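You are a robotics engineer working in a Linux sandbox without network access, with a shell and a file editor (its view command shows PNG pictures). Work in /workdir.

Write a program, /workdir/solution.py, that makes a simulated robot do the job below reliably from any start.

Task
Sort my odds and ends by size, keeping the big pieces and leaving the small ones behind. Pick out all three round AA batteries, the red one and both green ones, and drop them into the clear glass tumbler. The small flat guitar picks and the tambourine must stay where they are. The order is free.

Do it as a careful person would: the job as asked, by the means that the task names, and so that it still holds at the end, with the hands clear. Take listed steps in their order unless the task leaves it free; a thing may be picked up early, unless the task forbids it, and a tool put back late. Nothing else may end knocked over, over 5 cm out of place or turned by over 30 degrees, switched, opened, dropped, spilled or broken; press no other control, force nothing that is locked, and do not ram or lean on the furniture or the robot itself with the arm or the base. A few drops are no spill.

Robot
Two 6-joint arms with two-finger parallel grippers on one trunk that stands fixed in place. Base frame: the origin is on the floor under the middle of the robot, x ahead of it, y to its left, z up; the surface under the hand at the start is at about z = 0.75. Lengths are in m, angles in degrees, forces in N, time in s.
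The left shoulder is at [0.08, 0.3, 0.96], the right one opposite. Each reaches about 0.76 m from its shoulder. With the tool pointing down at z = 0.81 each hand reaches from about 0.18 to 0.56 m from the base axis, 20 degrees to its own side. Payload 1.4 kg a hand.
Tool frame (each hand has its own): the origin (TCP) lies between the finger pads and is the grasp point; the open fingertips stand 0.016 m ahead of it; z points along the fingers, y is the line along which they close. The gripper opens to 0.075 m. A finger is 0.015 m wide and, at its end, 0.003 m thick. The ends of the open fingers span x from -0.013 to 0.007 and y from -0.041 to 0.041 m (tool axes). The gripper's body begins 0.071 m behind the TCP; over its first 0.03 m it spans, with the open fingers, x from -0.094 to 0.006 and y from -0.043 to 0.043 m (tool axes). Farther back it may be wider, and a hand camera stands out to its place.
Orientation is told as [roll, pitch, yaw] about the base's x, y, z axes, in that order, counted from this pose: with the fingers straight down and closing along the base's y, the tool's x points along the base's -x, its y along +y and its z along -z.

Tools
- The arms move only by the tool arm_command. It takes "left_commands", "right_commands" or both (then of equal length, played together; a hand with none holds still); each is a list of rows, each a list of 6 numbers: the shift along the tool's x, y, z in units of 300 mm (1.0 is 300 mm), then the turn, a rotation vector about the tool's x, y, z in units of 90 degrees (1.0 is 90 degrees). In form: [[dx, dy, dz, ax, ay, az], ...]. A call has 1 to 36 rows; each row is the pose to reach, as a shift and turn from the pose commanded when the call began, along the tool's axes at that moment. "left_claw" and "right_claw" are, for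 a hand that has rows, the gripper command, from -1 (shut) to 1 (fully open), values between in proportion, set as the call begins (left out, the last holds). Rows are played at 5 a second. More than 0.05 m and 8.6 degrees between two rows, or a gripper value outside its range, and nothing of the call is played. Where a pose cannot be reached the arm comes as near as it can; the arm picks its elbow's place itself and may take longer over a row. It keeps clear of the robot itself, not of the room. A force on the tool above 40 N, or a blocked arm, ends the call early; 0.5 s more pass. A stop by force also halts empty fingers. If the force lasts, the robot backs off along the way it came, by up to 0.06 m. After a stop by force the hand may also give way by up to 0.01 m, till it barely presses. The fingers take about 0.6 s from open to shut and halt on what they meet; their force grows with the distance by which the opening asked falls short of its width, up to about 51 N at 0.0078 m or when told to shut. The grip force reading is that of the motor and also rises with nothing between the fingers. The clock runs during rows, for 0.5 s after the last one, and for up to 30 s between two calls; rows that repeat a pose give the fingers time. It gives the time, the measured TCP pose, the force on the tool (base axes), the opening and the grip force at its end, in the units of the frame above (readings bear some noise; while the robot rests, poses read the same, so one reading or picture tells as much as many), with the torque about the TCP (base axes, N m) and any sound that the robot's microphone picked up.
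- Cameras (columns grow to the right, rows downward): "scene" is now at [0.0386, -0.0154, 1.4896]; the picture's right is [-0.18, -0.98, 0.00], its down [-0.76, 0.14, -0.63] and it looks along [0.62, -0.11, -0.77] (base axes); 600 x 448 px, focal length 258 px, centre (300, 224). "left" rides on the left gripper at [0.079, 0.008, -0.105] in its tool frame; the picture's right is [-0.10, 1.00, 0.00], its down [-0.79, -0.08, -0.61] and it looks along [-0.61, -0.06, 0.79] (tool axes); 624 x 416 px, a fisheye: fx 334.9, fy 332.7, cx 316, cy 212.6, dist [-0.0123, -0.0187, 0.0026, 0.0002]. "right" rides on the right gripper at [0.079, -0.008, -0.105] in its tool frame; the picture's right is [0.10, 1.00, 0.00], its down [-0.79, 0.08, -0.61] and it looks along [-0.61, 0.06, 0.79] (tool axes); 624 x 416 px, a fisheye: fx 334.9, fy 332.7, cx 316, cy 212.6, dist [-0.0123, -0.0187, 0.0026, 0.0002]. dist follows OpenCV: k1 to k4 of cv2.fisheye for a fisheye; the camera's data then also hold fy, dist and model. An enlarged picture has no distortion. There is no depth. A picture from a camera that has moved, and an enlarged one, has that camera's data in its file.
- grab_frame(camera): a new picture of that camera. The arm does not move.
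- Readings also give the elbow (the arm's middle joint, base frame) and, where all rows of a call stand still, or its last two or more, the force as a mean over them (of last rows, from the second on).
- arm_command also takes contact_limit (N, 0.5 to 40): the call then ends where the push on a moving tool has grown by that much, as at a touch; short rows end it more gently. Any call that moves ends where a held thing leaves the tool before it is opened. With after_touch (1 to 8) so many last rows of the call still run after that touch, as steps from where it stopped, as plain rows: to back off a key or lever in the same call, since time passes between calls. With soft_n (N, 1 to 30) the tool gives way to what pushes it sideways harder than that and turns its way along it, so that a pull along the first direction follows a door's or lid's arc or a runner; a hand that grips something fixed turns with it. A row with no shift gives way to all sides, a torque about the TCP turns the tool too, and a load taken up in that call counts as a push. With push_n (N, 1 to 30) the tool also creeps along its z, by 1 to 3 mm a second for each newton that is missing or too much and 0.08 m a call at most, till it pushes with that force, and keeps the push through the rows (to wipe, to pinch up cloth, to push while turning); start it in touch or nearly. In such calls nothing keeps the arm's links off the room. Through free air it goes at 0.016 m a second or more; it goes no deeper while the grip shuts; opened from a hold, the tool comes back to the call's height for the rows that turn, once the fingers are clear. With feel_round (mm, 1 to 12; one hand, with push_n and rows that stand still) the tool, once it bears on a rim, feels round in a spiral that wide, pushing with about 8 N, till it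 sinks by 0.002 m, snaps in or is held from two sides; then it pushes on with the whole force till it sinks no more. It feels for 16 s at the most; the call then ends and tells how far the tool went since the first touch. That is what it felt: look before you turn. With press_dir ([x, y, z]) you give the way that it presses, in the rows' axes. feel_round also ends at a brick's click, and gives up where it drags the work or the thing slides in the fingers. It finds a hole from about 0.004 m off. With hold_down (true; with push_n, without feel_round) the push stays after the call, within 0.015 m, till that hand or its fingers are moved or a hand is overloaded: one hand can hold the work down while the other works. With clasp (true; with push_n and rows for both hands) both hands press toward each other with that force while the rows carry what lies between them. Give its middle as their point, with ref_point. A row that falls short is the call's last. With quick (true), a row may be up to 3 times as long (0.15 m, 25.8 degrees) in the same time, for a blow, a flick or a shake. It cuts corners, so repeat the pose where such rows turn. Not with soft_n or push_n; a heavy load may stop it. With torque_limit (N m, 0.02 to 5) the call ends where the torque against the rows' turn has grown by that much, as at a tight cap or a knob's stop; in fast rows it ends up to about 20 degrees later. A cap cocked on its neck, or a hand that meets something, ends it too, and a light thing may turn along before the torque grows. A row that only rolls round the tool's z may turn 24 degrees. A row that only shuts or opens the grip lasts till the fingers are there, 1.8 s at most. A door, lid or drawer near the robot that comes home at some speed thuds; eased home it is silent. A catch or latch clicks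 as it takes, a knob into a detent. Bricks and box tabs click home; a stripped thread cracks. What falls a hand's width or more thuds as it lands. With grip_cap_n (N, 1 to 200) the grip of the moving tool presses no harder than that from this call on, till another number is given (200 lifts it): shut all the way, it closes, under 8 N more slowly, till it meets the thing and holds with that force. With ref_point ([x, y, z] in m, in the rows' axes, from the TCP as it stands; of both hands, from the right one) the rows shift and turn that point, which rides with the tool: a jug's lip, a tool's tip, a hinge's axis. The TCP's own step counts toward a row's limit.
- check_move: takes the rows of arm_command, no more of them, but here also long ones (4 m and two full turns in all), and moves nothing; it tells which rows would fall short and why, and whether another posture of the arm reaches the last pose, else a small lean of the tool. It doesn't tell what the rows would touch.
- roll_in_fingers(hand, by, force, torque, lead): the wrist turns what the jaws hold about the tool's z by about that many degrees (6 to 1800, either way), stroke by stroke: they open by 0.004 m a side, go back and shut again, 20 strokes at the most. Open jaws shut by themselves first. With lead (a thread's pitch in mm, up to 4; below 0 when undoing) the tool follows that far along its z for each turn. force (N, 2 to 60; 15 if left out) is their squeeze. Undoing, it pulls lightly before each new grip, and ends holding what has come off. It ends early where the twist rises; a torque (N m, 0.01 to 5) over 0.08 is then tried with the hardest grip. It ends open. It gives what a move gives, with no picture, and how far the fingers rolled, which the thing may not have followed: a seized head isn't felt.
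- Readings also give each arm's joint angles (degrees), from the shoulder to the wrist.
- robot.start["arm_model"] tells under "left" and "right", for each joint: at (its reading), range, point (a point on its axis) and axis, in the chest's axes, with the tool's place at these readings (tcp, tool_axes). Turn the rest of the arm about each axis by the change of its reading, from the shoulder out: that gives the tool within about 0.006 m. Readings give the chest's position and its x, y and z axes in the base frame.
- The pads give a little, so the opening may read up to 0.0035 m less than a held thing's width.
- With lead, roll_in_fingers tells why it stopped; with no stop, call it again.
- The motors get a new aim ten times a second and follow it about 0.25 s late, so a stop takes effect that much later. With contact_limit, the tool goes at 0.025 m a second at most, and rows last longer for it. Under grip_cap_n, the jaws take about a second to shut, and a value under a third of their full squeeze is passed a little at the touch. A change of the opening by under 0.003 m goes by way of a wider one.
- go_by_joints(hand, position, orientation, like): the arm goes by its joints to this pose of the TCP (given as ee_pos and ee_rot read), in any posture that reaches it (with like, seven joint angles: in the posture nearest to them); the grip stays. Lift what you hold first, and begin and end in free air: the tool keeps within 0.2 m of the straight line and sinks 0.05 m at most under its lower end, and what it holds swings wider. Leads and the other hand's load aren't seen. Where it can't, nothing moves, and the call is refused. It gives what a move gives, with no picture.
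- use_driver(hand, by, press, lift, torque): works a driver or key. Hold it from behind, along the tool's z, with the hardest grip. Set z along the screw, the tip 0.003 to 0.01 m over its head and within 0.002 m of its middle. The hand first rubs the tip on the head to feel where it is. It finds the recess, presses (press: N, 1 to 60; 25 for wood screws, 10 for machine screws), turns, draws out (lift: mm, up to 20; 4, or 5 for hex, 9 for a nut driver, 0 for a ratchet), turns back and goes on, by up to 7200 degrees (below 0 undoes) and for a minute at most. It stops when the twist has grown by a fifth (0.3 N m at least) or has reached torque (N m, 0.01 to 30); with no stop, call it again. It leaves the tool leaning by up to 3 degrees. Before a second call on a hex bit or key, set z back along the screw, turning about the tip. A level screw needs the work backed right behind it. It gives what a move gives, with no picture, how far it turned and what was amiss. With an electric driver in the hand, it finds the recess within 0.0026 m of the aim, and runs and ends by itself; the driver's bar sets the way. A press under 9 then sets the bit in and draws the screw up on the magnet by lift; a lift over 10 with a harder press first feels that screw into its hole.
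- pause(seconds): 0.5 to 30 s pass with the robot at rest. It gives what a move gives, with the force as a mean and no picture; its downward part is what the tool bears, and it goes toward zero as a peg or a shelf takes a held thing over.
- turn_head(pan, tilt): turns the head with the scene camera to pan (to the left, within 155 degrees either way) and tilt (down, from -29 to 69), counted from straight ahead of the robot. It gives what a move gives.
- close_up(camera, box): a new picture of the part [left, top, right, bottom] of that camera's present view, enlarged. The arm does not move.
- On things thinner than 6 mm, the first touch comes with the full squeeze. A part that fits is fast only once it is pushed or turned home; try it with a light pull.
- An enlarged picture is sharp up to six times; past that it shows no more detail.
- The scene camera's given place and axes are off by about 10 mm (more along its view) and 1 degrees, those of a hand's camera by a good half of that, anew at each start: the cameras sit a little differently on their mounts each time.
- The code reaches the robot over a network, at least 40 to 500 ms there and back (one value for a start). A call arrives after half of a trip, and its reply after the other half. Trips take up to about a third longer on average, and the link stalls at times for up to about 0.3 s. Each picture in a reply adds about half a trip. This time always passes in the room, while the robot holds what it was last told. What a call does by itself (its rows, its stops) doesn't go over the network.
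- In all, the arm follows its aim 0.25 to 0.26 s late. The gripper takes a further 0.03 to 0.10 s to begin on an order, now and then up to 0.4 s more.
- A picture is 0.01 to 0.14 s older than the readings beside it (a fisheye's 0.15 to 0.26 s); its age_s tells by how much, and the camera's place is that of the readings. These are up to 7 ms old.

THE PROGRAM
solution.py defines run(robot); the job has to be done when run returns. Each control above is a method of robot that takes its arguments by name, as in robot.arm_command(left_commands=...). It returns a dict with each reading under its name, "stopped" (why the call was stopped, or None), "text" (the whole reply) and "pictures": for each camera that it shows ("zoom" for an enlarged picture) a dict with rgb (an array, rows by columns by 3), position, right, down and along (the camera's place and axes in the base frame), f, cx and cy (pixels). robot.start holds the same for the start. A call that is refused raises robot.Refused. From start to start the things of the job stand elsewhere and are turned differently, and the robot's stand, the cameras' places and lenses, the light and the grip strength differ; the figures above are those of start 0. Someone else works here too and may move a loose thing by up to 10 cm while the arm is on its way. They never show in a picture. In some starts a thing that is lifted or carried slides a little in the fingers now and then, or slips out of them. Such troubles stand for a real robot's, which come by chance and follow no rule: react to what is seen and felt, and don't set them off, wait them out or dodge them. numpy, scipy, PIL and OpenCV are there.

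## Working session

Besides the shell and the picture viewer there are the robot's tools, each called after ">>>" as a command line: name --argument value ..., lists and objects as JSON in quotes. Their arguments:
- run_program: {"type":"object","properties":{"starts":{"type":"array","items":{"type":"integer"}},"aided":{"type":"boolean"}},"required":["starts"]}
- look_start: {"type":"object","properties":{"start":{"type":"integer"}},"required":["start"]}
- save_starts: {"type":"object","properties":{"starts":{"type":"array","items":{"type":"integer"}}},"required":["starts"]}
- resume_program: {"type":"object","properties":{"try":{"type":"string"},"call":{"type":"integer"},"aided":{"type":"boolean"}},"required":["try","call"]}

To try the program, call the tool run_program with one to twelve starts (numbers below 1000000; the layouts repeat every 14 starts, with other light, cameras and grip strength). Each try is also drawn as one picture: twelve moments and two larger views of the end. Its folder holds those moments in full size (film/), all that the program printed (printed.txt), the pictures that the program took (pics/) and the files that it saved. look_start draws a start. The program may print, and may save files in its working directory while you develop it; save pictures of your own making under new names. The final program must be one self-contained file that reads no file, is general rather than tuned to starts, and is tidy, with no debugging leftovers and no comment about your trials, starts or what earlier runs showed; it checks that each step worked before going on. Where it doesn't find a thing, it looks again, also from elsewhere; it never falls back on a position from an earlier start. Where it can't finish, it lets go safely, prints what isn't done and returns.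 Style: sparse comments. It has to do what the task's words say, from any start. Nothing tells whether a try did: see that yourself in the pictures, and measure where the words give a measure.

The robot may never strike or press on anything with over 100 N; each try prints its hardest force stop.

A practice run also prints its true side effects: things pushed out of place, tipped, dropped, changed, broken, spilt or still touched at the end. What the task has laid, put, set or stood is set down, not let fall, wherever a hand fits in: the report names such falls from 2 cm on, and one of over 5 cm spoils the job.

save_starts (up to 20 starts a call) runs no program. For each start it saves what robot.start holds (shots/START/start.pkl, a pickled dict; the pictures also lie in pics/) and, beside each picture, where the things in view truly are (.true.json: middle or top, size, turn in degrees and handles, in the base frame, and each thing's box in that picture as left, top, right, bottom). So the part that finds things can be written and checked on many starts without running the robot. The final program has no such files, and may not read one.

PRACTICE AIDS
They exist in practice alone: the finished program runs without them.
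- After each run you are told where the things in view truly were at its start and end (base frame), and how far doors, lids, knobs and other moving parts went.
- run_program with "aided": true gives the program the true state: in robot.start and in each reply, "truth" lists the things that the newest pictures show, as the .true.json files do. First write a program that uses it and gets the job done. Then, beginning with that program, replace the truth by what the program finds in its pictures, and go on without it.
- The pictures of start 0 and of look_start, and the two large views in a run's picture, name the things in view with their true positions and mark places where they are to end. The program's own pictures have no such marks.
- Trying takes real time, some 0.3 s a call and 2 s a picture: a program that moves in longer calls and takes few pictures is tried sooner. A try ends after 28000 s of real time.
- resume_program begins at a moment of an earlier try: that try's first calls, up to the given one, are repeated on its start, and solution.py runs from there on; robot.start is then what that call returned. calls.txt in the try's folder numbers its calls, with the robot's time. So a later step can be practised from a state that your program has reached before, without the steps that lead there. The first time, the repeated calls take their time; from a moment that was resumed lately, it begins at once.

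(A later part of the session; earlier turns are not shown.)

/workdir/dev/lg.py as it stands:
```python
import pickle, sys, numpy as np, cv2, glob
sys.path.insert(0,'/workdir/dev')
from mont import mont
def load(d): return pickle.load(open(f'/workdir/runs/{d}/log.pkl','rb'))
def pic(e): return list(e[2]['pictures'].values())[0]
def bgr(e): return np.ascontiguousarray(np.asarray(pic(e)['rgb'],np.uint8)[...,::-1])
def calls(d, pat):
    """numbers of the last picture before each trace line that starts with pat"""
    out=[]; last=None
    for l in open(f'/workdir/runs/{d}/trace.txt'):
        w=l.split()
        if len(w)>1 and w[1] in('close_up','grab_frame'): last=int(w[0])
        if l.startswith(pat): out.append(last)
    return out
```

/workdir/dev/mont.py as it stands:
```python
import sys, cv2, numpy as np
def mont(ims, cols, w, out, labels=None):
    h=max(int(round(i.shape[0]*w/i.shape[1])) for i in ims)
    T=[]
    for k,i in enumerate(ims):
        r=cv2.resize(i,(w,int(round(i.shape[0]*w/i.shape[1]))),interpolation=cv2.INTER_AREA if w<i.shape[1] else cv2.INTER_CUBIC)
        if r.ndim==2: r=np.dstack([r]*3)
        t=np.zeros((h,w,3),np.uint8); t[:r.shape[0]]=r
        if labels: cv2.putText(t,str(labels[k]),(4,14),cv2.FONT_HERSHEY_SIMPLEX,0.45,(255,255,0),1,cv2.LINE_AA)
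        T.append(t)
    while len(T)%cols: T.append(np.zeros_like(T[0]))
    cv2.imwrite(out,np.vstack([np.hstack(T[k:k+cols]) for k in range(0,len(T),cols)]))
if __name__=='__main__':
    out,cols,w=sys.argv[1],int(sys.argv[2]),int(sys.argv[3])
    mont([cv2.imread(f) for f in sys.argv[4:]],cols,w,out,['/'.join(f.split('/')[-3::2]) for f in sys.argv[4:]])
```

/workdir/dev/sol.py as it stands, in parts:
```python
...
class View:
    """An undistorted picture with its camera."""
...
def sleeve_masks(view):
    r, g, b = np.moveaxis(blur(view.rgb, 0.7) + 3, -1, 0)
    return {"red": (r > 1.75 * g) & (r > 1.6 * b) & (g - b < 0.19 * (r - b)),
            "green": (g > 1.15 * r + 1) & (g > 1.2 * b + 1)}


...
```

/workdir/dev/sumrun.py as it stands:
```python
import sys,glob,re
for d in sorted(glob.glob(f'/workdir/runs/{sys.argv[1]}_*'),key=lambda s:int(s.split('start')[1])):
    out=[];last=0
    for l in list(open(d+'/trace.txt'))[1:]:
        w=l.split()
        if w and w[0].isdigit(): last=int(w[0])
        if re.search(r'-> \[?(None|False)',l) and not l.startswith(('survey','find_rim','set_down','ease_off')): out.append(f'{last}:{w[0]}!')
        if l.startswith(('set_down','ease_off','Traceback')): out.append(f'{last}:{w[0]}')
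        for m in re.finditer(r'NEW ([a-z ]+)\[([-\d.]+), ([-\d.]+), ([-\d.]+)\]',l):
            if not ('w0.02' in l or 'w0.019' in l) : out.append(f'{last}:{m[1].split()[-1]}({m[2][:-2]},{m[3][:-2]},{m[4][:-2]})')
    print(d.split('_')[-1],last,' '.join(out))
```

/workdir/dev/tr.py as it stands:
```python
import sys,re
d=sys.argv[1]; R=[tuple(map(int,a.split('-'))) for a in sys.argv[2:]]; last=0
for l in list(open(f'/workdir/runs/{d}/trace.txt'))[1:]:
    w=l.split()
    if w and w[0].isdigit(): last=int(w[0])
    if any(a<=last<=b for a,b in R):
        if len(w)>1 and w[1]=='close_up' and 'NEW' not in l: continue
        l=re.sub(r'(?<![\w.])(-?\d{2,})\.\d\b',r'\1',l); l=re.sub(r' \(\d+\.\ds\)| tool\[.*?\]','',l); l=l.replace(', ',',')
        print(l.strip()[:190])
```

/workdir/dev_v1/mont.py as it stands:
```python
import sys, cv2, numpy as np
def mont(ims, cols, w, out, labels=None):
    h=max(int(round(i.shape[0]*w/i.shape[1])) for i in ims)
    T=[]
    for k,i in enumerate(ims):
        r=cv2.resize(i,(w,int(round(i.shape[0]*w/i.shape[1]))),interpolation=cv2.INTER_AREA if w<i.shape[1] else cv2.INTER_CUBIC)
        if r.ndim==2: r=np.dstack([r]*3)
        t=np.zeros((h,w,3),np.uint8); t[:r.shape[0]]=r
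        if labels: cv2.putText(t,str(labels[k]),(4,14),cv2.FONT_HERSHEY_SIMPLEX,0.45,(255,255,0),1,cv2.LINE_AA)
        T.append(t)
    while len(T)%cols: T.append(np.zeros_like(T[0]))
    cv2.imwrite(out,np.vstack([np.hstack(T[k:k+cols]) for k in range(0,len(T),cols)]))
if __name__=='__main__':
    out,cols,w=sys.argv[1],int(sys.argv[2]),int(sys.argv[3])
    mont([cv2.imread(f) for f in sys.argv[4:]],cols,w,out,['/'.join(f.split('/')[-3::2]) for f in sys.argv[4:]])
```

```bash
cd /workdir; python dev/sumrun.py 008; grep -A1 INJECT runs/008_*/trace.txt | grep -o "^runs/008_start[0-9]*\|NEW.*" | tr '\n' ' ' | sed 's/runs.008_//g; s/NEW aa battery//g'
```

```text
start3 555 22:battery(497,23,757) 22:deliver! 55:battery(464,-90,805) 56:follow! 56:pick_up! 75:battery(191,-63,53) 75:deliver! 92:sight_rim! 92:sight_rim! 137:size_up! 137:pick_up! 172:size_up! 172:pick_up! 207:size_up! 207:pick_up! 242:size_up! 242:pick_up! 277:size_up! 277:pick_up! 312:size_up! 312:pick_up! 347:size_up! 347:pick_up! 382:size_up! 382:pick_up! 417:size_up! 417:pick_up! 452:size_up! 452:pick_up! 487:size_up! 487:pick_up! 522:size_up! 522:pick_up!
start5 172 22:deliver! 28:battery(458,-92,805) 29:set_down 106:pick_up! 113:pick_up! 120:pick_up! 136:deliver! 141:battery(382,-133,805) 142:battery(366,-139,805) 142:set_down
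start6 131 23:battery(221,266,757) 23:deliver! 37:pick(465,-49,799) 66:deliver!
start9 260 22:deliver! 40:battery(204,110,757) 40:deliver! 75:pick_up! 83:find_camera_shift! 83:size_up! 83:pick_up! 93:pick_up! 104:pick_up! 115:pick_up! 126:pick_up! 137:pick_up! 156:deliver! 166:pick_up! 177:pick_up! 188:pick_up! 199:pick_up! 210:pick_up! 221:pick_up! 232:pick_up! 243:pick_up! 254:pick_up!
start10 185 24:deliver! 68:battery(340,115,757) 68:deliver! 99:pick_up! 106:pick_up! 113:size_up! 113:pick_up! 133:battery(397,-90,805) 134:set_down 152:deliver!
start12 150 21:deliver! 27:battery(430,-155,805) 28:set_down 83:pick_up! 90:pick_up! 97:pick_up! 112:deliver! 117:battery(415,-95,805) 118:set_down
start13 785 36:battery(393,-145,805) 37:follow! 37:pick_up! 127:tambourine(377,-101,774) 178:ease_off 227:size_up! 227:pick_up! 262:size_up! 262:pick_up! 297:size_up! 297:pick_up! 332:size_up! 332:pick_up! 367:size_up! 367:pick_up! 402:size_up! 402:pick_up! 437:size_up! 437:pick_up! 472:size_up! 472:pick_up! 507:size_up! 507:pick_up! 542:size_up! 542:pick_up! 577:size_up! 577:pick_up! 612:size_up! 612:pick_up! 647:size_up! 647:pick_up! 682:size_up! 682:pick_up! 717:size_up! 717:pick_up! 752:size_up! 752:pick_up!
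start10 start10 [404.0, -28.0, 805.0]@-109.0  ['heard: thud'] start10 start10 [355.0, 97.0, 757.0]@39.0   start10 start10 [457.0, 55.0, 757.0]@174.0   start3 start3 [367.0, -65.0, 805.0]@-91.0 [489.0, 13.0, 776.0]@2.0   start3 start3 [297.0, 14.0, 757.0]@125.0   start6 start6 [302.0, 87.0, 759.0]@-154.0 [425.0, -26.0, 805.0]@-90.0 NEW guitar pick[443.0, -49.0, 799.0]@-86.0   start6 start6 [427.0, 104.0, 757.0]@-112.0  ['heard: thud'] start9 start9 [392.0, 31.0, 757.0]@-104.0  ['heard: thud'] start9 start9 [292.0, 36.0, 757.0]@-130.0   start9 start9 [374.0, 156.0, 769.0]@151.0   
```

```bash
cd /workdir; grep -h "^survey" runs/008_start3/trace.txt | tail -13 | head -4 | cut -c1-120;  grep -h "^survey" runs/008_start13/trace.txt | sed -n 5,7p | cut -c1-120; python dev/tr.py 008_start9 70-94 | cut -c1-250;  python - <<'EOF'
import sys; sys.path.insert(0,'/workdir/dev')
from lg import *
import sol as S
ims=[];lab=[]
for d,ns in (('008_start6',[70,71]),('008_start3',[137])):
    L=load(d)
    for n in ns:
        im=bgr(L[n]); m=S.sleeve_masks(S.View(pic(L[n])))['red']; ims.append(im.copy()); im[m]=(255,0,255); ims.append(im); lab+=[f'{d} {n}']*2
mont(ims[::2]+ims[1::2],3,400,'pics/m1.png',lab[::2]+lab[1::2])
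EOF
```

```text
survey -> [r[453.2, -113.8, 805.1]@-52 Grip(right [455.7, -116.9, 814.0]y-52t0 o0.034 c0.80)] (3.3s)
survey -> [r[454.1, -113.0, 805.1]@-51 Grip(right [451.6, -109.9, 814.0]y129t0 o0.034 c1.72)] (3.5s)
survey -> [r[453.6, -114.0, 805.1]@-52 Grip(right [456.1, -117.1, 814.0]y-52t0 o0.034 c0.80)] (3.5s)
survey -> [r[454.3, -112.8, 805.1]@-51 Grip(left [454.3, -112.8, 814.9]y-51t28 o0.034 c2.77)] (3.7s)
survey -> [r[582.2, -244.0, 757.1]@-49 Grip(right [586.1, -248.6, 766.9]y-49t28 o0.034 c1.94)] (9.1s)
survey -> [r[551.4, -211.4, 757.1]@-47 Grip(right [552.7, -212.8, 767.0]y-47t14 o0.034 c0.96)] (8.9s)
survey -> [r[580.8, -245.0, 757.1]@-51 Grip(right [585.2, -250.4, 767.1]y-51t21 o0.034 c1.98)] (7.7s)
colours_in_glass -> {'red': 0,'green': 0}
survey -> [g[211,106,757]@50 Grip(right [213,108,766]y50t7 o0.034 c0.22)]
71 103 r [200,92,903] [0.4,-7.2,49] Fz-1.2 w0.0749
size_up -> [g[198,119,757]@50 Layout(t[372,-149,798] g[365,154,842] [r[383,34,757]@71 g[198,119,757]@50] picks 0)]
73 105 r [202,107,858] [0.4,-7.6,49] Fz1.5 w0.0339  ["right hand out of reach,approached as far as the arm can: row 4 (row 4: the arm would meet the robot's body; short by 0.003 m and 0.0 de
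follow -> g[198,120,757]@50
75 107 r [202,113,821] [0.5,-7.9,49] Fz2.2 w0.0339
touch_down -> True
pick_up -> None
76 109 r [199,110,955] [0.2,-7.0,49] Fz-4.3 w0.0339
77 113 r [243,-368,1034] [-0.5,-1.4,8.4] Fz-1.4 w0.0339  ['right hand out of reach,approached as far as the arm can: row 14 (row 14: joint 4 at its end (1 is at the shoulder); short by 0.031
78 114 r [248,-448,1000] [-0.1,0.1,-0.1] Fz-0.9 w0.0339
add -> Layout(t[386,-162,798] g[378,141,842] [r[404,25,757]@75 g[211,106,757]@50] picks 2)
colours_in_glass -> {'red': 0,'green': 0}
survey -> [g[211,106,757]@50 Grip(left [209,103,766]y-130t0 o0.034 c0.26)]
82 121 l [219,121,901] [-0.3,0.0,-130] Fz-0.4 w0.075
find_camera_shift -> None
size_up -> None
pick_up -> None
84 127 l [248,448,998] [0.2,-0.1,-0.6] Fz-1.6 w0.075
85 128 l [249,449,999] [0.2,-0.1,-0.5] Fz-2.0 w0.075
add -> Layout(t[386,-162,798] g[378,141,842] [r[404,25,757]@75 g[211,106,757]@50] picks 2)
colours_in_glass -> {'red': 0,'green': 0}
survey -> [g[211,106,757]@50 Grip(left [213,108,766]y50t7 o0.034 c1.03)]
89 134 l [200,94,900] [0.4,-6.6,49] Fz-0.6 w0.075
find_camera_shift -> [-6.4,1.9,0.7]
size_up -> [g[195,105,757]@51 Layout(t[370,-163,798] g[362,139,842] [r[380,27,757]@76 g[195,105,757]@51] picks 0)]
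91 136 l [200,95,862] [-0.3,-6.8,49] Fz2.2 w0.0341  ["left hand out of reach,approached as far as the arm can: row 4 (row 4: the arm would meet the robot's body; short by 0.018 m and 0.0 deg
follow -> g[197,106,757]@51
93 138 l [199,102,820] [-0.4,-6.8,50] Fz0.7 w0.0341
touch_down -> True
pick_up -> None
94 141 l [198,105,955] [0.7,-6.9,50] Fz-1.7 w0.0341
```

View /workdir/pics/m1.png

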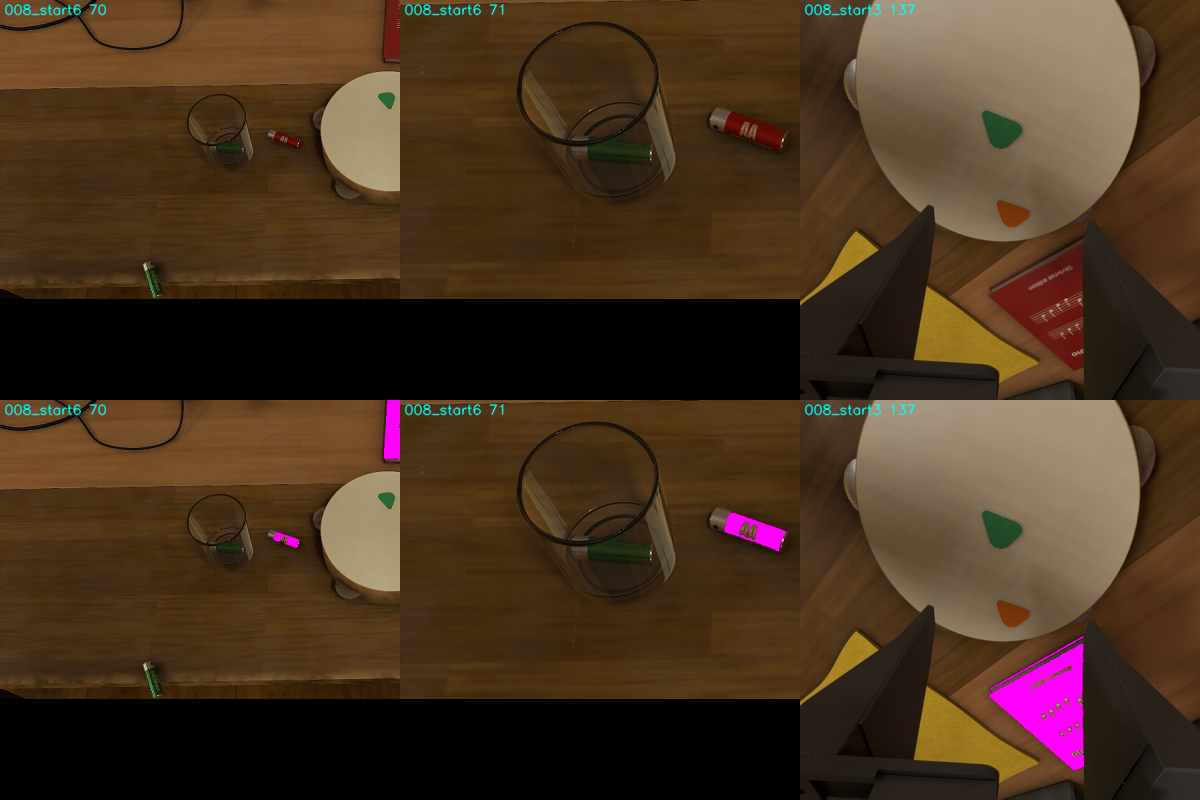

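```bash
cd /workdir && wc -l dev/p*.py && cat dev/p1_head.py dev/p2_see.py
```

```text
   82 dev/p1_head.py
  387 dev/p2_see.py
  179 dev/p3_arm.py
  160 dev/p4_plan.py
  314 dev/p5_job.py
 1122 total
"""Picks the AA batteries off the tambourine and drops them into the glass tumbler.

The scene camera gives the rough layout. Every grasp and every release is steered by the
hand's own camera, which is first calibrated against the fingertips that it sees.
"""
import contextlib
import copy
import itertools
from collections import Counter
from dataclasses import dataclass, field, replace

import cv2
import numpy as np
from scipy.optimize import least_squares
from scipy.spatial.transform import Rotation

TABLE_Z = 0.75
WORK_AREA, WORK_R = np.array([0.25, 0.0]), 0.5
SKIN_Z, SKIN_R, JINGLE_R = TABLE_Z + 0.048, 0.095, 0.112
RIM_Z, RIM_R, GLASS_R, BORE_R = TABLE_Z + 0.092, 0.0385, 0.040, 0.035
GLASS_FLOOR_Z = TABLE_Z + 0.012
CELL_R, CELL_LENGTH, SLEEVE_LENGTH = 0.0071, 0.050, 0.038
PICK_R = 0.016
WANTED = ("red", "green", "green")

FULL_OPENING, RELEASE_OPENING = 0.075, 0.020
TRAVEL_Z, ABOVE_RIM = RIM_Z + 0.06, 0.075
# Where the left hand searches the table from (x, y, yaw, tilt); the right one mirrors it.
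LOOKOUTS = ((0.26, 0.36, 0, 0), (0.5, 0.3, -75, 16), (0.25, 0.25, -90, 0), (0.24, 0.12, 0, 0))
HAND_BOX = [130, 0, 480, 350]
RELAY_COST, MISS_COST, MAX_COST = 10.0, 1.5, 14.0
MAX_ROUNDS, MAX_MISSES = 20, 3
GRIP_FORCE = 35
MIN_AREA = 50
FAINT_RIM, SURE_RIM = 0.45, 0.61

# Tool frame: a fingertip's near corner, the part of the pads that holds, the hand camera.
TIP = np.array([0.006, 0.0, 0.016])
PAD = np.array([-0.002, 0.0, 0.009])
CAMERA = np.array([0.079, 0.0, -0.105])
# A finger's outline in the hand camera: tool x, distance out from its pad, tool z.
FINGER_OUTLINE = np.array([[6, 14.6, -26.5], [6, 8.6, -12], [6, 2.6, 16], [6, 0, 16],
                           [-5, 0, 15.5], [-21, 0, -5.5]]) / 1000
UP = np.array([0.0, 0.0, 1.0])
TOOL_DOWN = np.diag([-1.0, 1.0, -1.0])


def unit(v):
    return v / np.linalg.norm(v, axis=-1, keepdims=True)


def heading(yaw):
    a = np.radians(yaw)
    return np.stack([np.cos(a), np.sin(a), np.zeros_like(a)], axis=-1)


def yaw_of(v):
    return float(np.degrees(np.arctan2(v[1], v[0])))


def wrap(angle, period=360.0):
    return (angle + period / 2) % period - period / 2


def span(a, b):
    """Distance as seen from above."""
    return np.linalg.norm(np.asarray(a)[..., :2] - np.asarray(b)[..., :2], axis=-1)


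def at_height(p, z):
    return np.array([p[0], p[1], z])


def grid(*axes):
    return np.stack(np.meshgrid(*axes, indexing="ij"), axis=-1)


def tool_axes(yaw, tilt, roll=0.0):
    """Fingers down, then tipped by `tilt` towards the heading `yaw`."""
    return Rotation.from_euler("xyz", [roll, -tilt, yaw], degrees=True).as_matrix() @ TOOL_DOWN


# ---------------------------------------------------------------- seeing

class View:
    """An undistorted picture with its camera."""

    def __init__(self, picture, shift=0.0):
        self.rgb = np.asarray(picture["rgb"], np.float32)
        self.eye = np.asarray(picture["position"], float) + shift
        self.axes = np.array([picture[k] for k in ("right", "down", "along")], float)
        self.f = float(picture["f"])
        self.centre = np.array([picture["cx"], picture["cy"]], float)

    def corrected(self, error):
        """The same view from a camera whose given place is off by that much."""
        view = copy.copy(self)
        view.eye = self.eye - error
        return view

    def project(self, points):
        q = (points - self.eye) @ self.axes.T
        return q[..., :2] / np.maximum(q[..., 2:], 1e-3) * self.f + self.centre

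    def shows(self, points):
        pixels = self.project(points)
        return ((pixels > 0) & (pixels < self.rgb.shape[1::-1])).all(-1)

    def rays(self, pixels):
        q = (np.asarray(pixels, float) - self.centre) / self.f
        return q @ self.axes[:2] + self.axes[2]

    def on_plane(self, pixels, z):
        rays = self.rays(pixels)
        return self.eye + rays * (z - self.eye[2]) / np.minimum(rays[..., 2:], -1e-3)

    def scale(self, point):
        """Pixels per metre at a point."""
        return self.f / max((point - self.eye) @ self.axes[2], 0.05)


def blur(image, sigma):
    return cv2.GaussianBlur(image, (0, 0), sigma)


def disc(radius):
    return cv2.getStructuringElement(cv2.MORPH_ELLIPSE, (2 * max(1, round(radius)) + 1,) * 2)


def shifted(image, by):
    move = np.array([[1.0, 0.0, -by[0]], [0.0, 1.0, -by[1]]])
    return cv2.warpAffine(image, move, image.shape[1::-1], borderMode=cv2.BORDER_REPLICATE)


def sample(image, pixels, *layer):
    u = np.clip(np.rint(pixels[..., 0]), 0, image.shape[1] - 1).astype(int)
    v = np.clip(np.rint(pixels[..., 1]), 0, image.shape[0] - 1).astype(int)
    return image[(v, u) + layer]


def find_camera_shift(view, tcp, axes, opening):
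    """How far a hand camera sits from its given place (tool axes), told by the fingers."""
    logs = np.log(blur(view.rgb, 1.2) + 8)
    warmth = 1.7 * logs[..., 0] - logs[..., 2]
    slope = np.dstack(np.gradient(warmth)[::-1])
    outlines, normals = [], []
    for side in (-1, 1):
        corners = (FINGER_OUTLINE + [0, opening / 2, 0]) * [1, side, 1]
        for a, b in zip(corners, corners[1:]):
            count = max(3, round(np.linalg.norm(b - a) / 0.002))
            du, dv = unit(np.diff(view.project(tcp + np.array([a, b]) @ axes.T), axis=0)[0])
            outlines.append(np.linspace(a, b, count + 2)[1:-1])
            normals.append(np.tile([-side * dv, side * du], (count, 1)))
    outline, normals = np.vstack(outlines), np.vstack(normals)
    best = np.zeros(3)
    for reach, count in ((0.021, 43), (0.002, 17)):
        across, depth = np.linspace(-reach, reach, count), np.linspace(-1.5, 1.5, 21) * reach
        tries = best + grid(across, across, depth).reshape(-1, 3) @ view.axes @ axes
        pixels = view.project(tcp + (outline - tries[:, None]) @ axes.T)
        edge = (sample(slope, pixels) * normals).sum(-1)
        k = np.tanh(edge / 0.25).mean(1).argmax()
        best = tries[k]
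    return best if np.mean(edge[k] > 0.06) > 0.7 else None


def find_tambourine(view):
    """The pale round skin, as (contrast along its edge, middle)."""
    cell = 0.002
    points = grid(np.arange(0.05, 0.85, cell), np.arange(-0.6, 0.6, cell), [SKIN_Z])[:, :, 0]
    blue = np.log(sample(blur(view.rgb[..., 2], 1.0), view.project(points)) + 10)
    r = np.linalg.norm(grid(*[np.arange(-55, 56) * cell] * 2), axis=-1) - SKIN_R
    inner, outer = (r < 0) & (r > -0.012), (r >= 0) & (r < 0.012)
    contrast = cv2.filter2D(blue, -1, inner / inner.sum() - outer / outer.sum())
    return float(contrast.max()), points.reshape(-1, 3)[contrast.argmax()]


@dataclass
class Rim:
    share: float
    centre: np.ndarray
    lean: np.ndarray


class RimFinder:
    """Finds the thin dark ring of the tumbler's rim."""

    def __init__(self, view, near):
        self.view = view
        self.mm = view.scale(near) / 1000
        grey = np.log(blur(view.rgb.sum(-1), max(0.6, 0.3 * self.mm)) + 15)
        layers = []
        for step in heading(np.arange(8) * 22.5)[:, :2] * max(2.5, 2.8 * self.mm):
            layers.append(np.minimum(shifted(grey, step), shifted(grey, -step)) - grey)
        self.ridges = np.maximum(np.dstack(layers), 0)
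        self.ridges[[0, -1]] = self.ridges[:, [0, -1]] = 0

    def votes(self, slack_mm):
        """For each direction, where a line runs; one in a busy pattern counts for less."""
        votes = cv2.dilate(np.clip((self.ridges - 0.06) / 0.14, 0, 1), disc(slack_mm * self.mm))
        votes -= blur(np.roll(votes, 4, axis=-1), 4 * self.mm)
        votes[[0, -1]] = votes[:, [0, -1]] = 0
        return votes

    def ring(self, centre, lean, count):
        circle = Rotation.from_rotvec([*lean, 0]).apply(heading(np.arange(count) * 360 / count))
        pixels = self.view.project(centre[..., None, :] + RIM_R * circle)
        along = np.roll(pixels, -1, axis=-2) - np.roll(pixels, 1, axis=-2)
        angle = np.arctan2(along[..., 0], -along[..., 1])
        return pixels, angle, np.rint(angle / (np.pi / 8)).astype(int) % 8

    def share(self, votes, centre, lean, count):
        """How much of a ring is seen; nothing if edge-on, where any cable would fit."""
        pixels, _, layer = self.ring(centre, lean, count)
        normal = Rotation.from_rotvec([*lean, 0]).apply(UP)
        open_enough = unit(self.view.eye - centre) @ normal > 0.17
        return sample(votes, pixels, layer).mean(-1) * open_enough

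    def refine(self, pose, lean_range):
        for reach in (4.0, 3.0, 2.0):
            pixels, angle, layer = self.ring(pose[:3], pose[3:], 72)
            normals = heading(np.degrees(angle))[:, :2]
            steps = np.linspace(-reach, reach, 25)[:, None, None] * self.mm
            profile = sample(self.ridges, pixels + steps * normals, layer)
            mass = np.maximum(profile - 0.6 * profile.max(0), 1e-6)[..., None]
            marks = pixels + (steps * mass).sum(0) / mass.sum(0) * normals
            weight = np.clip((profile.max(0) - 0.05) / 0.2, 0, 1)

            def misfit(p, start=pose):
                off = ((self.ring(p[:3], p[3:], 72)[0] - marks) * normals).sum(-1)
                return np.r_[weight * off / self.mm, 0.3 * p[3:] / lean_range, 20 * (p - start)[:3]]

            pose = least_squares(misfit, pose, loss="soft_l1", f_scale=0.5, max_nfev=10,
                                 x_scale=[1, 1, 1, 25, 25]).x
        return pose[:3], pose[3:]

    def search(self, centres, leans, lean_range):
        """The best ring near any of the centres, or None."""
        coarse, fine = self.votes(1.8), self.votes(0.6)
        seeds, rims = [], []
        for lean in leans:
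            score = self.share(coarse, centres, lean, 24)
            for _ in range(4):
                k = score.argmax()
                seeds.append((score[k], np.r_[centres[k], lean]))
                score[np.linalg.norm(centres - centres[k], axis=1) < 0.008] = 0
        for _, seed in sorted(seeds, key=lambda entry: -entry[0])[:5]:
            centre, lean = self.refine(seed, lean_range)
            if span(centre, seed) < 0.04 and np.linalg.norm(lean) < np.radians(13):
                rims.append(Rim(float(self.share(fine, centre, lean, 72)), centre, lean))
        return max((r for r in rims if r.share > FAINT_RIM), key=lambda r: r.share, default=None)


def find_glass(view):
    """The tumbler's rim anywhere on the table, or None."""
    step = 0.05 * (view.eye[2] - RIM_Z)
    heights = RIM_Z + step * np.arange(-(0.028 // step), 0.028 // step + 1)
    centres = grid(np.arange(0.18, 0.66, 0.003), np.arange(-0.45, 0.52, 0.003), heights)
    centres = centres[view.shows(centres)]
    if not len(centres):
        return None
    rim = RimFinder(view, centres.mean(0)).search(centres, [np.zeros(2)], 0.03)
    if rim is None or rim.share < SURE_RIM:
        return None
    return replace(rim, centre=view.on_plane(view.project(rim.centre), RIM_Z))


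def find_rim_near(view, guess, reach):
    """The rim from close by, where its size tells the distance; or None."""
    across = np.arange(-reach, reach + 0.001, 0.003)
    heights = np.linspace(-1, 1, 9) * min(reach, 0.028)
    sideways = unit(np.cross(guess - view.eye, UP))[:2]
    return RimFinder(view, guess).search(guess + grid(across, across, heights).reshape(-1, 3),
                                         np.outer(np.radians([-8, -4, 0, 4, 8]), sideways), 0.1)


@dataclass
class Battery:
    colour: str
    centre: np.ndarray
    yaw: float

    @property
    def on_skin(self):
        return self.centre[2] > SKIN_Z

    def unlikeness(self, other):
        return span(self.centre, other.centre) + 0.001 * abs(wrap(self.yaw - other.yaw, 180))

    def axis(self):
        reach = CELL_LENGTH / 2 - CELL_R / 2
        return self.centre + np.linspace(-reach, reach, 7)[:, None] * heading(self.yaw)

    def outline(self):
        """The edges of its two ends."""
        along = heading(self.yaw)
        circle = heading(np.arange(0, 360, 30.0))[:, :2] @ [np.cross(UP, along), UP] * CELL_R
        return np.vstack([self.centre + end * CELL_LENGTH / 2 * along + circle for end in (-1, 1)])


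def sleeve_masks(view):
    r, g, b = np.moveaxis(blur(view.rgb, 0.7) + 3, -1, 0)
    return {"red": (r > 1.75 * g) & (r > 1.6 * b) & (g - b < 0.19 * (r - b)),
            "green": (g > 1.15 * r + 1) & (g > 1.2 * b + 1)}


def clusters(view, mask, z, link_mm):
    """Each group of the mask's pixels, with the corners of its bounds at that height."""
    mm = view.f / (view.eye[2] - z) / 1000
    count, labels = cv2.connectedComponents(cv2.dilate(mask.astype(np.uint8), disc(link_mm * mm)))
    labels *= mask
    for k in np.flatnonzero(np.bincount(labels.ravel(), minlength=count) > 25 * mm * mm)[1:]:
        own = labels == k
        spots = view.on_plane(np.argwhere(own)[:, ::-1], z)
        yield own, spots.min(0), spots.max(0)


def patches(view, mask, z):
    """The mask's small things seen from above, a pixel to the millimetre, with their places."""
    for own, low, high in list(clusters(view, mask, z, 1.2)):
        if (high - low).max() > 0.12 or own.sum() > own[1:-1, 1:-1].sum():
            mask = mask & ~own
    for own, low, high in clusters(view, mask, z, 6):
        if (high - low).max() < 0.2 and span(low, view.eye) < 2.5 * (view.eye[2] - z):
            xs, ys = (np.arange(low[i] - 0.02, high[i] + 0.02, 0.001) for i in (0, 1))
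            cells = grid(xs, ys, [z])[:, :, 0]
            pixels = view.project(cells).astype(np.float32)
            yield cv2.remap(own.astype(np.float32), pixels, None, cv2.INTER_LINEAR), cells


def facing(view, point, along):
    """From a lying cylinder's axis to the middle of the side that is in view."""
    sight = view.eye - point
    return unit(sight - along * (sight @ along))


def match_sleeve(view, patch, cells):
    """Best place for a sleeve: colour on both sides of the label, and none around."""
    offsets = grid(*[np.arange(-28, 29) * 0.001] * 2, [0.0])[:, :, 0]
    best = (0.0, None, None, None)
    for along in heading(np.arange(0, 180, 7.5)):
        half = CELL_R / max(facing(view, cells.mean((0, 1)), along)[2], 0.55)
        s, t = np.abs(offsets @ along), np.abs(offsets @ np.cross(UP, along))
        inside = (s <= SLEEVE_LENGTH / 2) & (t <= half)
        around = (s <= SLEEVE_LENGTH / 2 + 0.005) & (t <= half + 0.005) & ~inside
        one, other, spill = (cv2.filter2D(patch, -1, (k / k.sum()).astype(np.float32)) for k in (
            inside & (offsets @ along > 0.009), inside & (offsets @ along < -0.009), around))
        score = np.minimum(one, other) - spill
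        if score.max() > best[0]:
            best = (score.max(), cells.reshape(-1, 3)[score.argmax()], along, half)
    return best


def sleeves(view, patch, cells):
    """Middle and direction of each battery sleeve in a patch."""
    while patch.sum() > 180:
        score, middle, along, half = match_sleeve(view, patch, cells)
        if score < 0.42:
            return
        s, t = np.abs((cells - middle) @ along), np.abs((cells - middle) @ np.cross(UP, along))
        own = (s <= SLEEVE_LENGTH / 2 + 0.004) & (t <= half + 0.002)
        hull = cv2.convexHull(np.argwhere(own & (patch > 0.5)).astype(np.int32))
        m = cv2.moments(hull)
        yield (cells[0, 0] + np.array([m["m10"], m["m01"], 0]) / m["m00"] / 1000,
               heading(np.degrees(np.arctan2(2 * m["mu11"], m["mu20"] - m["mu02"]) / 2)))
        patch = patch * ~(own & (t <= half + 0.0005))


def metal_end(view, middle, along):
    """+1 or -1: past which end of the sleeve the streaks of the bare metal show."""
    front = facing(view, middle, along)
    t = np.linspace(-1.25, 1.25, 21)[:, None]
    section = CELL_R * (t * np.cross(front, along) + np.sqrt(np.maximum(1 - t * t, 0)) * front)
    beyond = (SLEEVE_LENGTH / 2 + np.linspace(0.003, 0.008, 6))[:, None, None] * along
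    streaks = []
    for end in (-1, 1):
        patch = sample(view.rgb, view.project(middle + end * beyond + section)).sum(-1)
        streaks.append(np.abs(np.median(np.diff(np.log(patch + 30), axis=1), axis=0)).sum())
    return 1 if streaks[1] > streaks[0] else -1


def find_batteries(view, support_z):
    """All batteries wholly in view, taken to lie on a surface of that height."""
    found = []
    for colour, mask in sleeve_masks(view).items():
        for patch, cells in patches(view, mask, support_z + CELL_R):
            for middle, along in sleeves(view, patch, cells):
                # The side in view lies nearer to the camera than the axis does.
                sight = view.eye - middle
                slant = (sight @ along) / (sight @ facing(view, middle, along))
                middle = middle + along * slant * CELL_R * np.pi / 4
                off = metal_end(view, middle, along) * (CELL_LENGTH - SLEEVE_LENGTH) / 2
                if view.shows(middle + np.array([[-0.026], [0.026]]) * along).all():
                    found.append(Battery(colour, middle + off * along, yaw_of(along)))
    return found


def shows_colour_of(view, battery):
    """Whether the battery's colour shows where it should; holds also for a view end-on."""
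    mask = sleeve_masks(view)[battery.colour].astype(np.uint8)
    mask = cv2.dilate(mask, disc(CELL_R * view.scale(battery.centre)))
    return sample(mask, view.project(battery.axis() + CELL_R * UP)).mean() > 0.7


def find_picks(view):
    """Middles of the small, compact spots of colour on the pale skin."""
    mm = view.f / (view.eye[2] - SKIN_Z) / 1000
    r, g, b = np.moveaxis(blur(view.rgb, 1.0) + 3, -1, 0)
    ground = cv2.morphologyEx(b, cv2.MORPH_CLOSE, np.ones((round(13 * mm) * 2 + 1,) * 2))
    orange = (r > 1.6 * g) & (g - b > 0.22 * (r - b)) & (b < 0.45 * ground)
    picks = []
    for mask in (orange, g > 1.15 * r + 1):
        mask = cv2.morphologyEx(mask.astype(np.uint8), cv2.MORPH_OPEN, disc(2 * mm))
        for contour in cv2.findContours(mask, cv2.RETR_EXTERNAL, cv2.CHAIN_APPROX_NONE)[0]:
            outline = view.on_plane(contour[:, 0], SKIN_Z)
            flat = (outline[:, :2] * 1000).astype(np.float32)
            sides = cv2.minAreaRect(flat)[1]
            if 18 < min(sides) and max(sides) < 36 and cv2.contourArea(flat) > 280:
                picks.append(outline.mean(0))
    return picks


def colours_in_glass(view, glass):
    """The area of each sleeve colour that shows low in the tumbler, in square millimetres."""
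    circle = 0.9 * BORE_R * heading(np.arange(0, 360, 15.0))
    inside = np.vstack([at_height(glass, GLASS_FLOOR_Z + z) + circle for z in (0, 4 * CELL_R)])
    region = np.zeros(view.rgb.shape[:2], np.uint8)
    cv2.fillConvexPoly(region, cv2.convexHull(view.project(inside).astype(np.int32)), 1)
    return {colour: float((mask * region).sum() / (view.scale(inside[0]) / 1000) ** 2)
            for colour, mask in sleeve_masks(view).items()}


def within(point, thing, radius):
    return thing is not None and span(point, thing) < radius


@dataclass
class Layout:
    """Where things are; batteries in the tumbler are left out."""
    tambourine: np.ndarray = None
    glass: np.ndarray = None
    batteries: list = field(default_factory=list)
    picks: list = field(default_factory=list)

    def add(self, views):
        if self.tambourine is None:
            contrast, middle = max(map(find_tambourine, views), key=lambda found: found[0])
            self.tambourine = middle if contrast > 0.6 else None
        if self.glass is None:
            rim = max(filter(None, map(find_glass, views)), key=lambda r: r.share, default=None)
            self.glass = rim and rim.centre
        for view in views:
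            self.batteries += [b for b in self.loose_batteries(view) if not any(
                b.colour == old.colour and span(b.centre, old.centre) < 0.03
                for old in self.batteries)]
            self.picks += [p for p in find_picks(view) if within(p, self.tambourine, SKIN_R)
                           and all(span(p, old) > 0.02 for old in self.picks)]

    def loose_batteries(self, view):
        for battery in find_batteries(view, SKIN_Z):
            if within(battery.centre, self.tambourine, SKIN_R):
                yield battery
        for battery in find_batteries(view, TABLE_Z):
            raised = view.on_plane(view.project(battery.centre), SKIN_Z + CELL_R)
            if within(battery.centre, WORK_AREA, WORK_R) and not (
                    within(raised, self.tambourine, SKIN_R)
                    or within(battery.centre, self.glass, BORE_R)):
                yield battery
```

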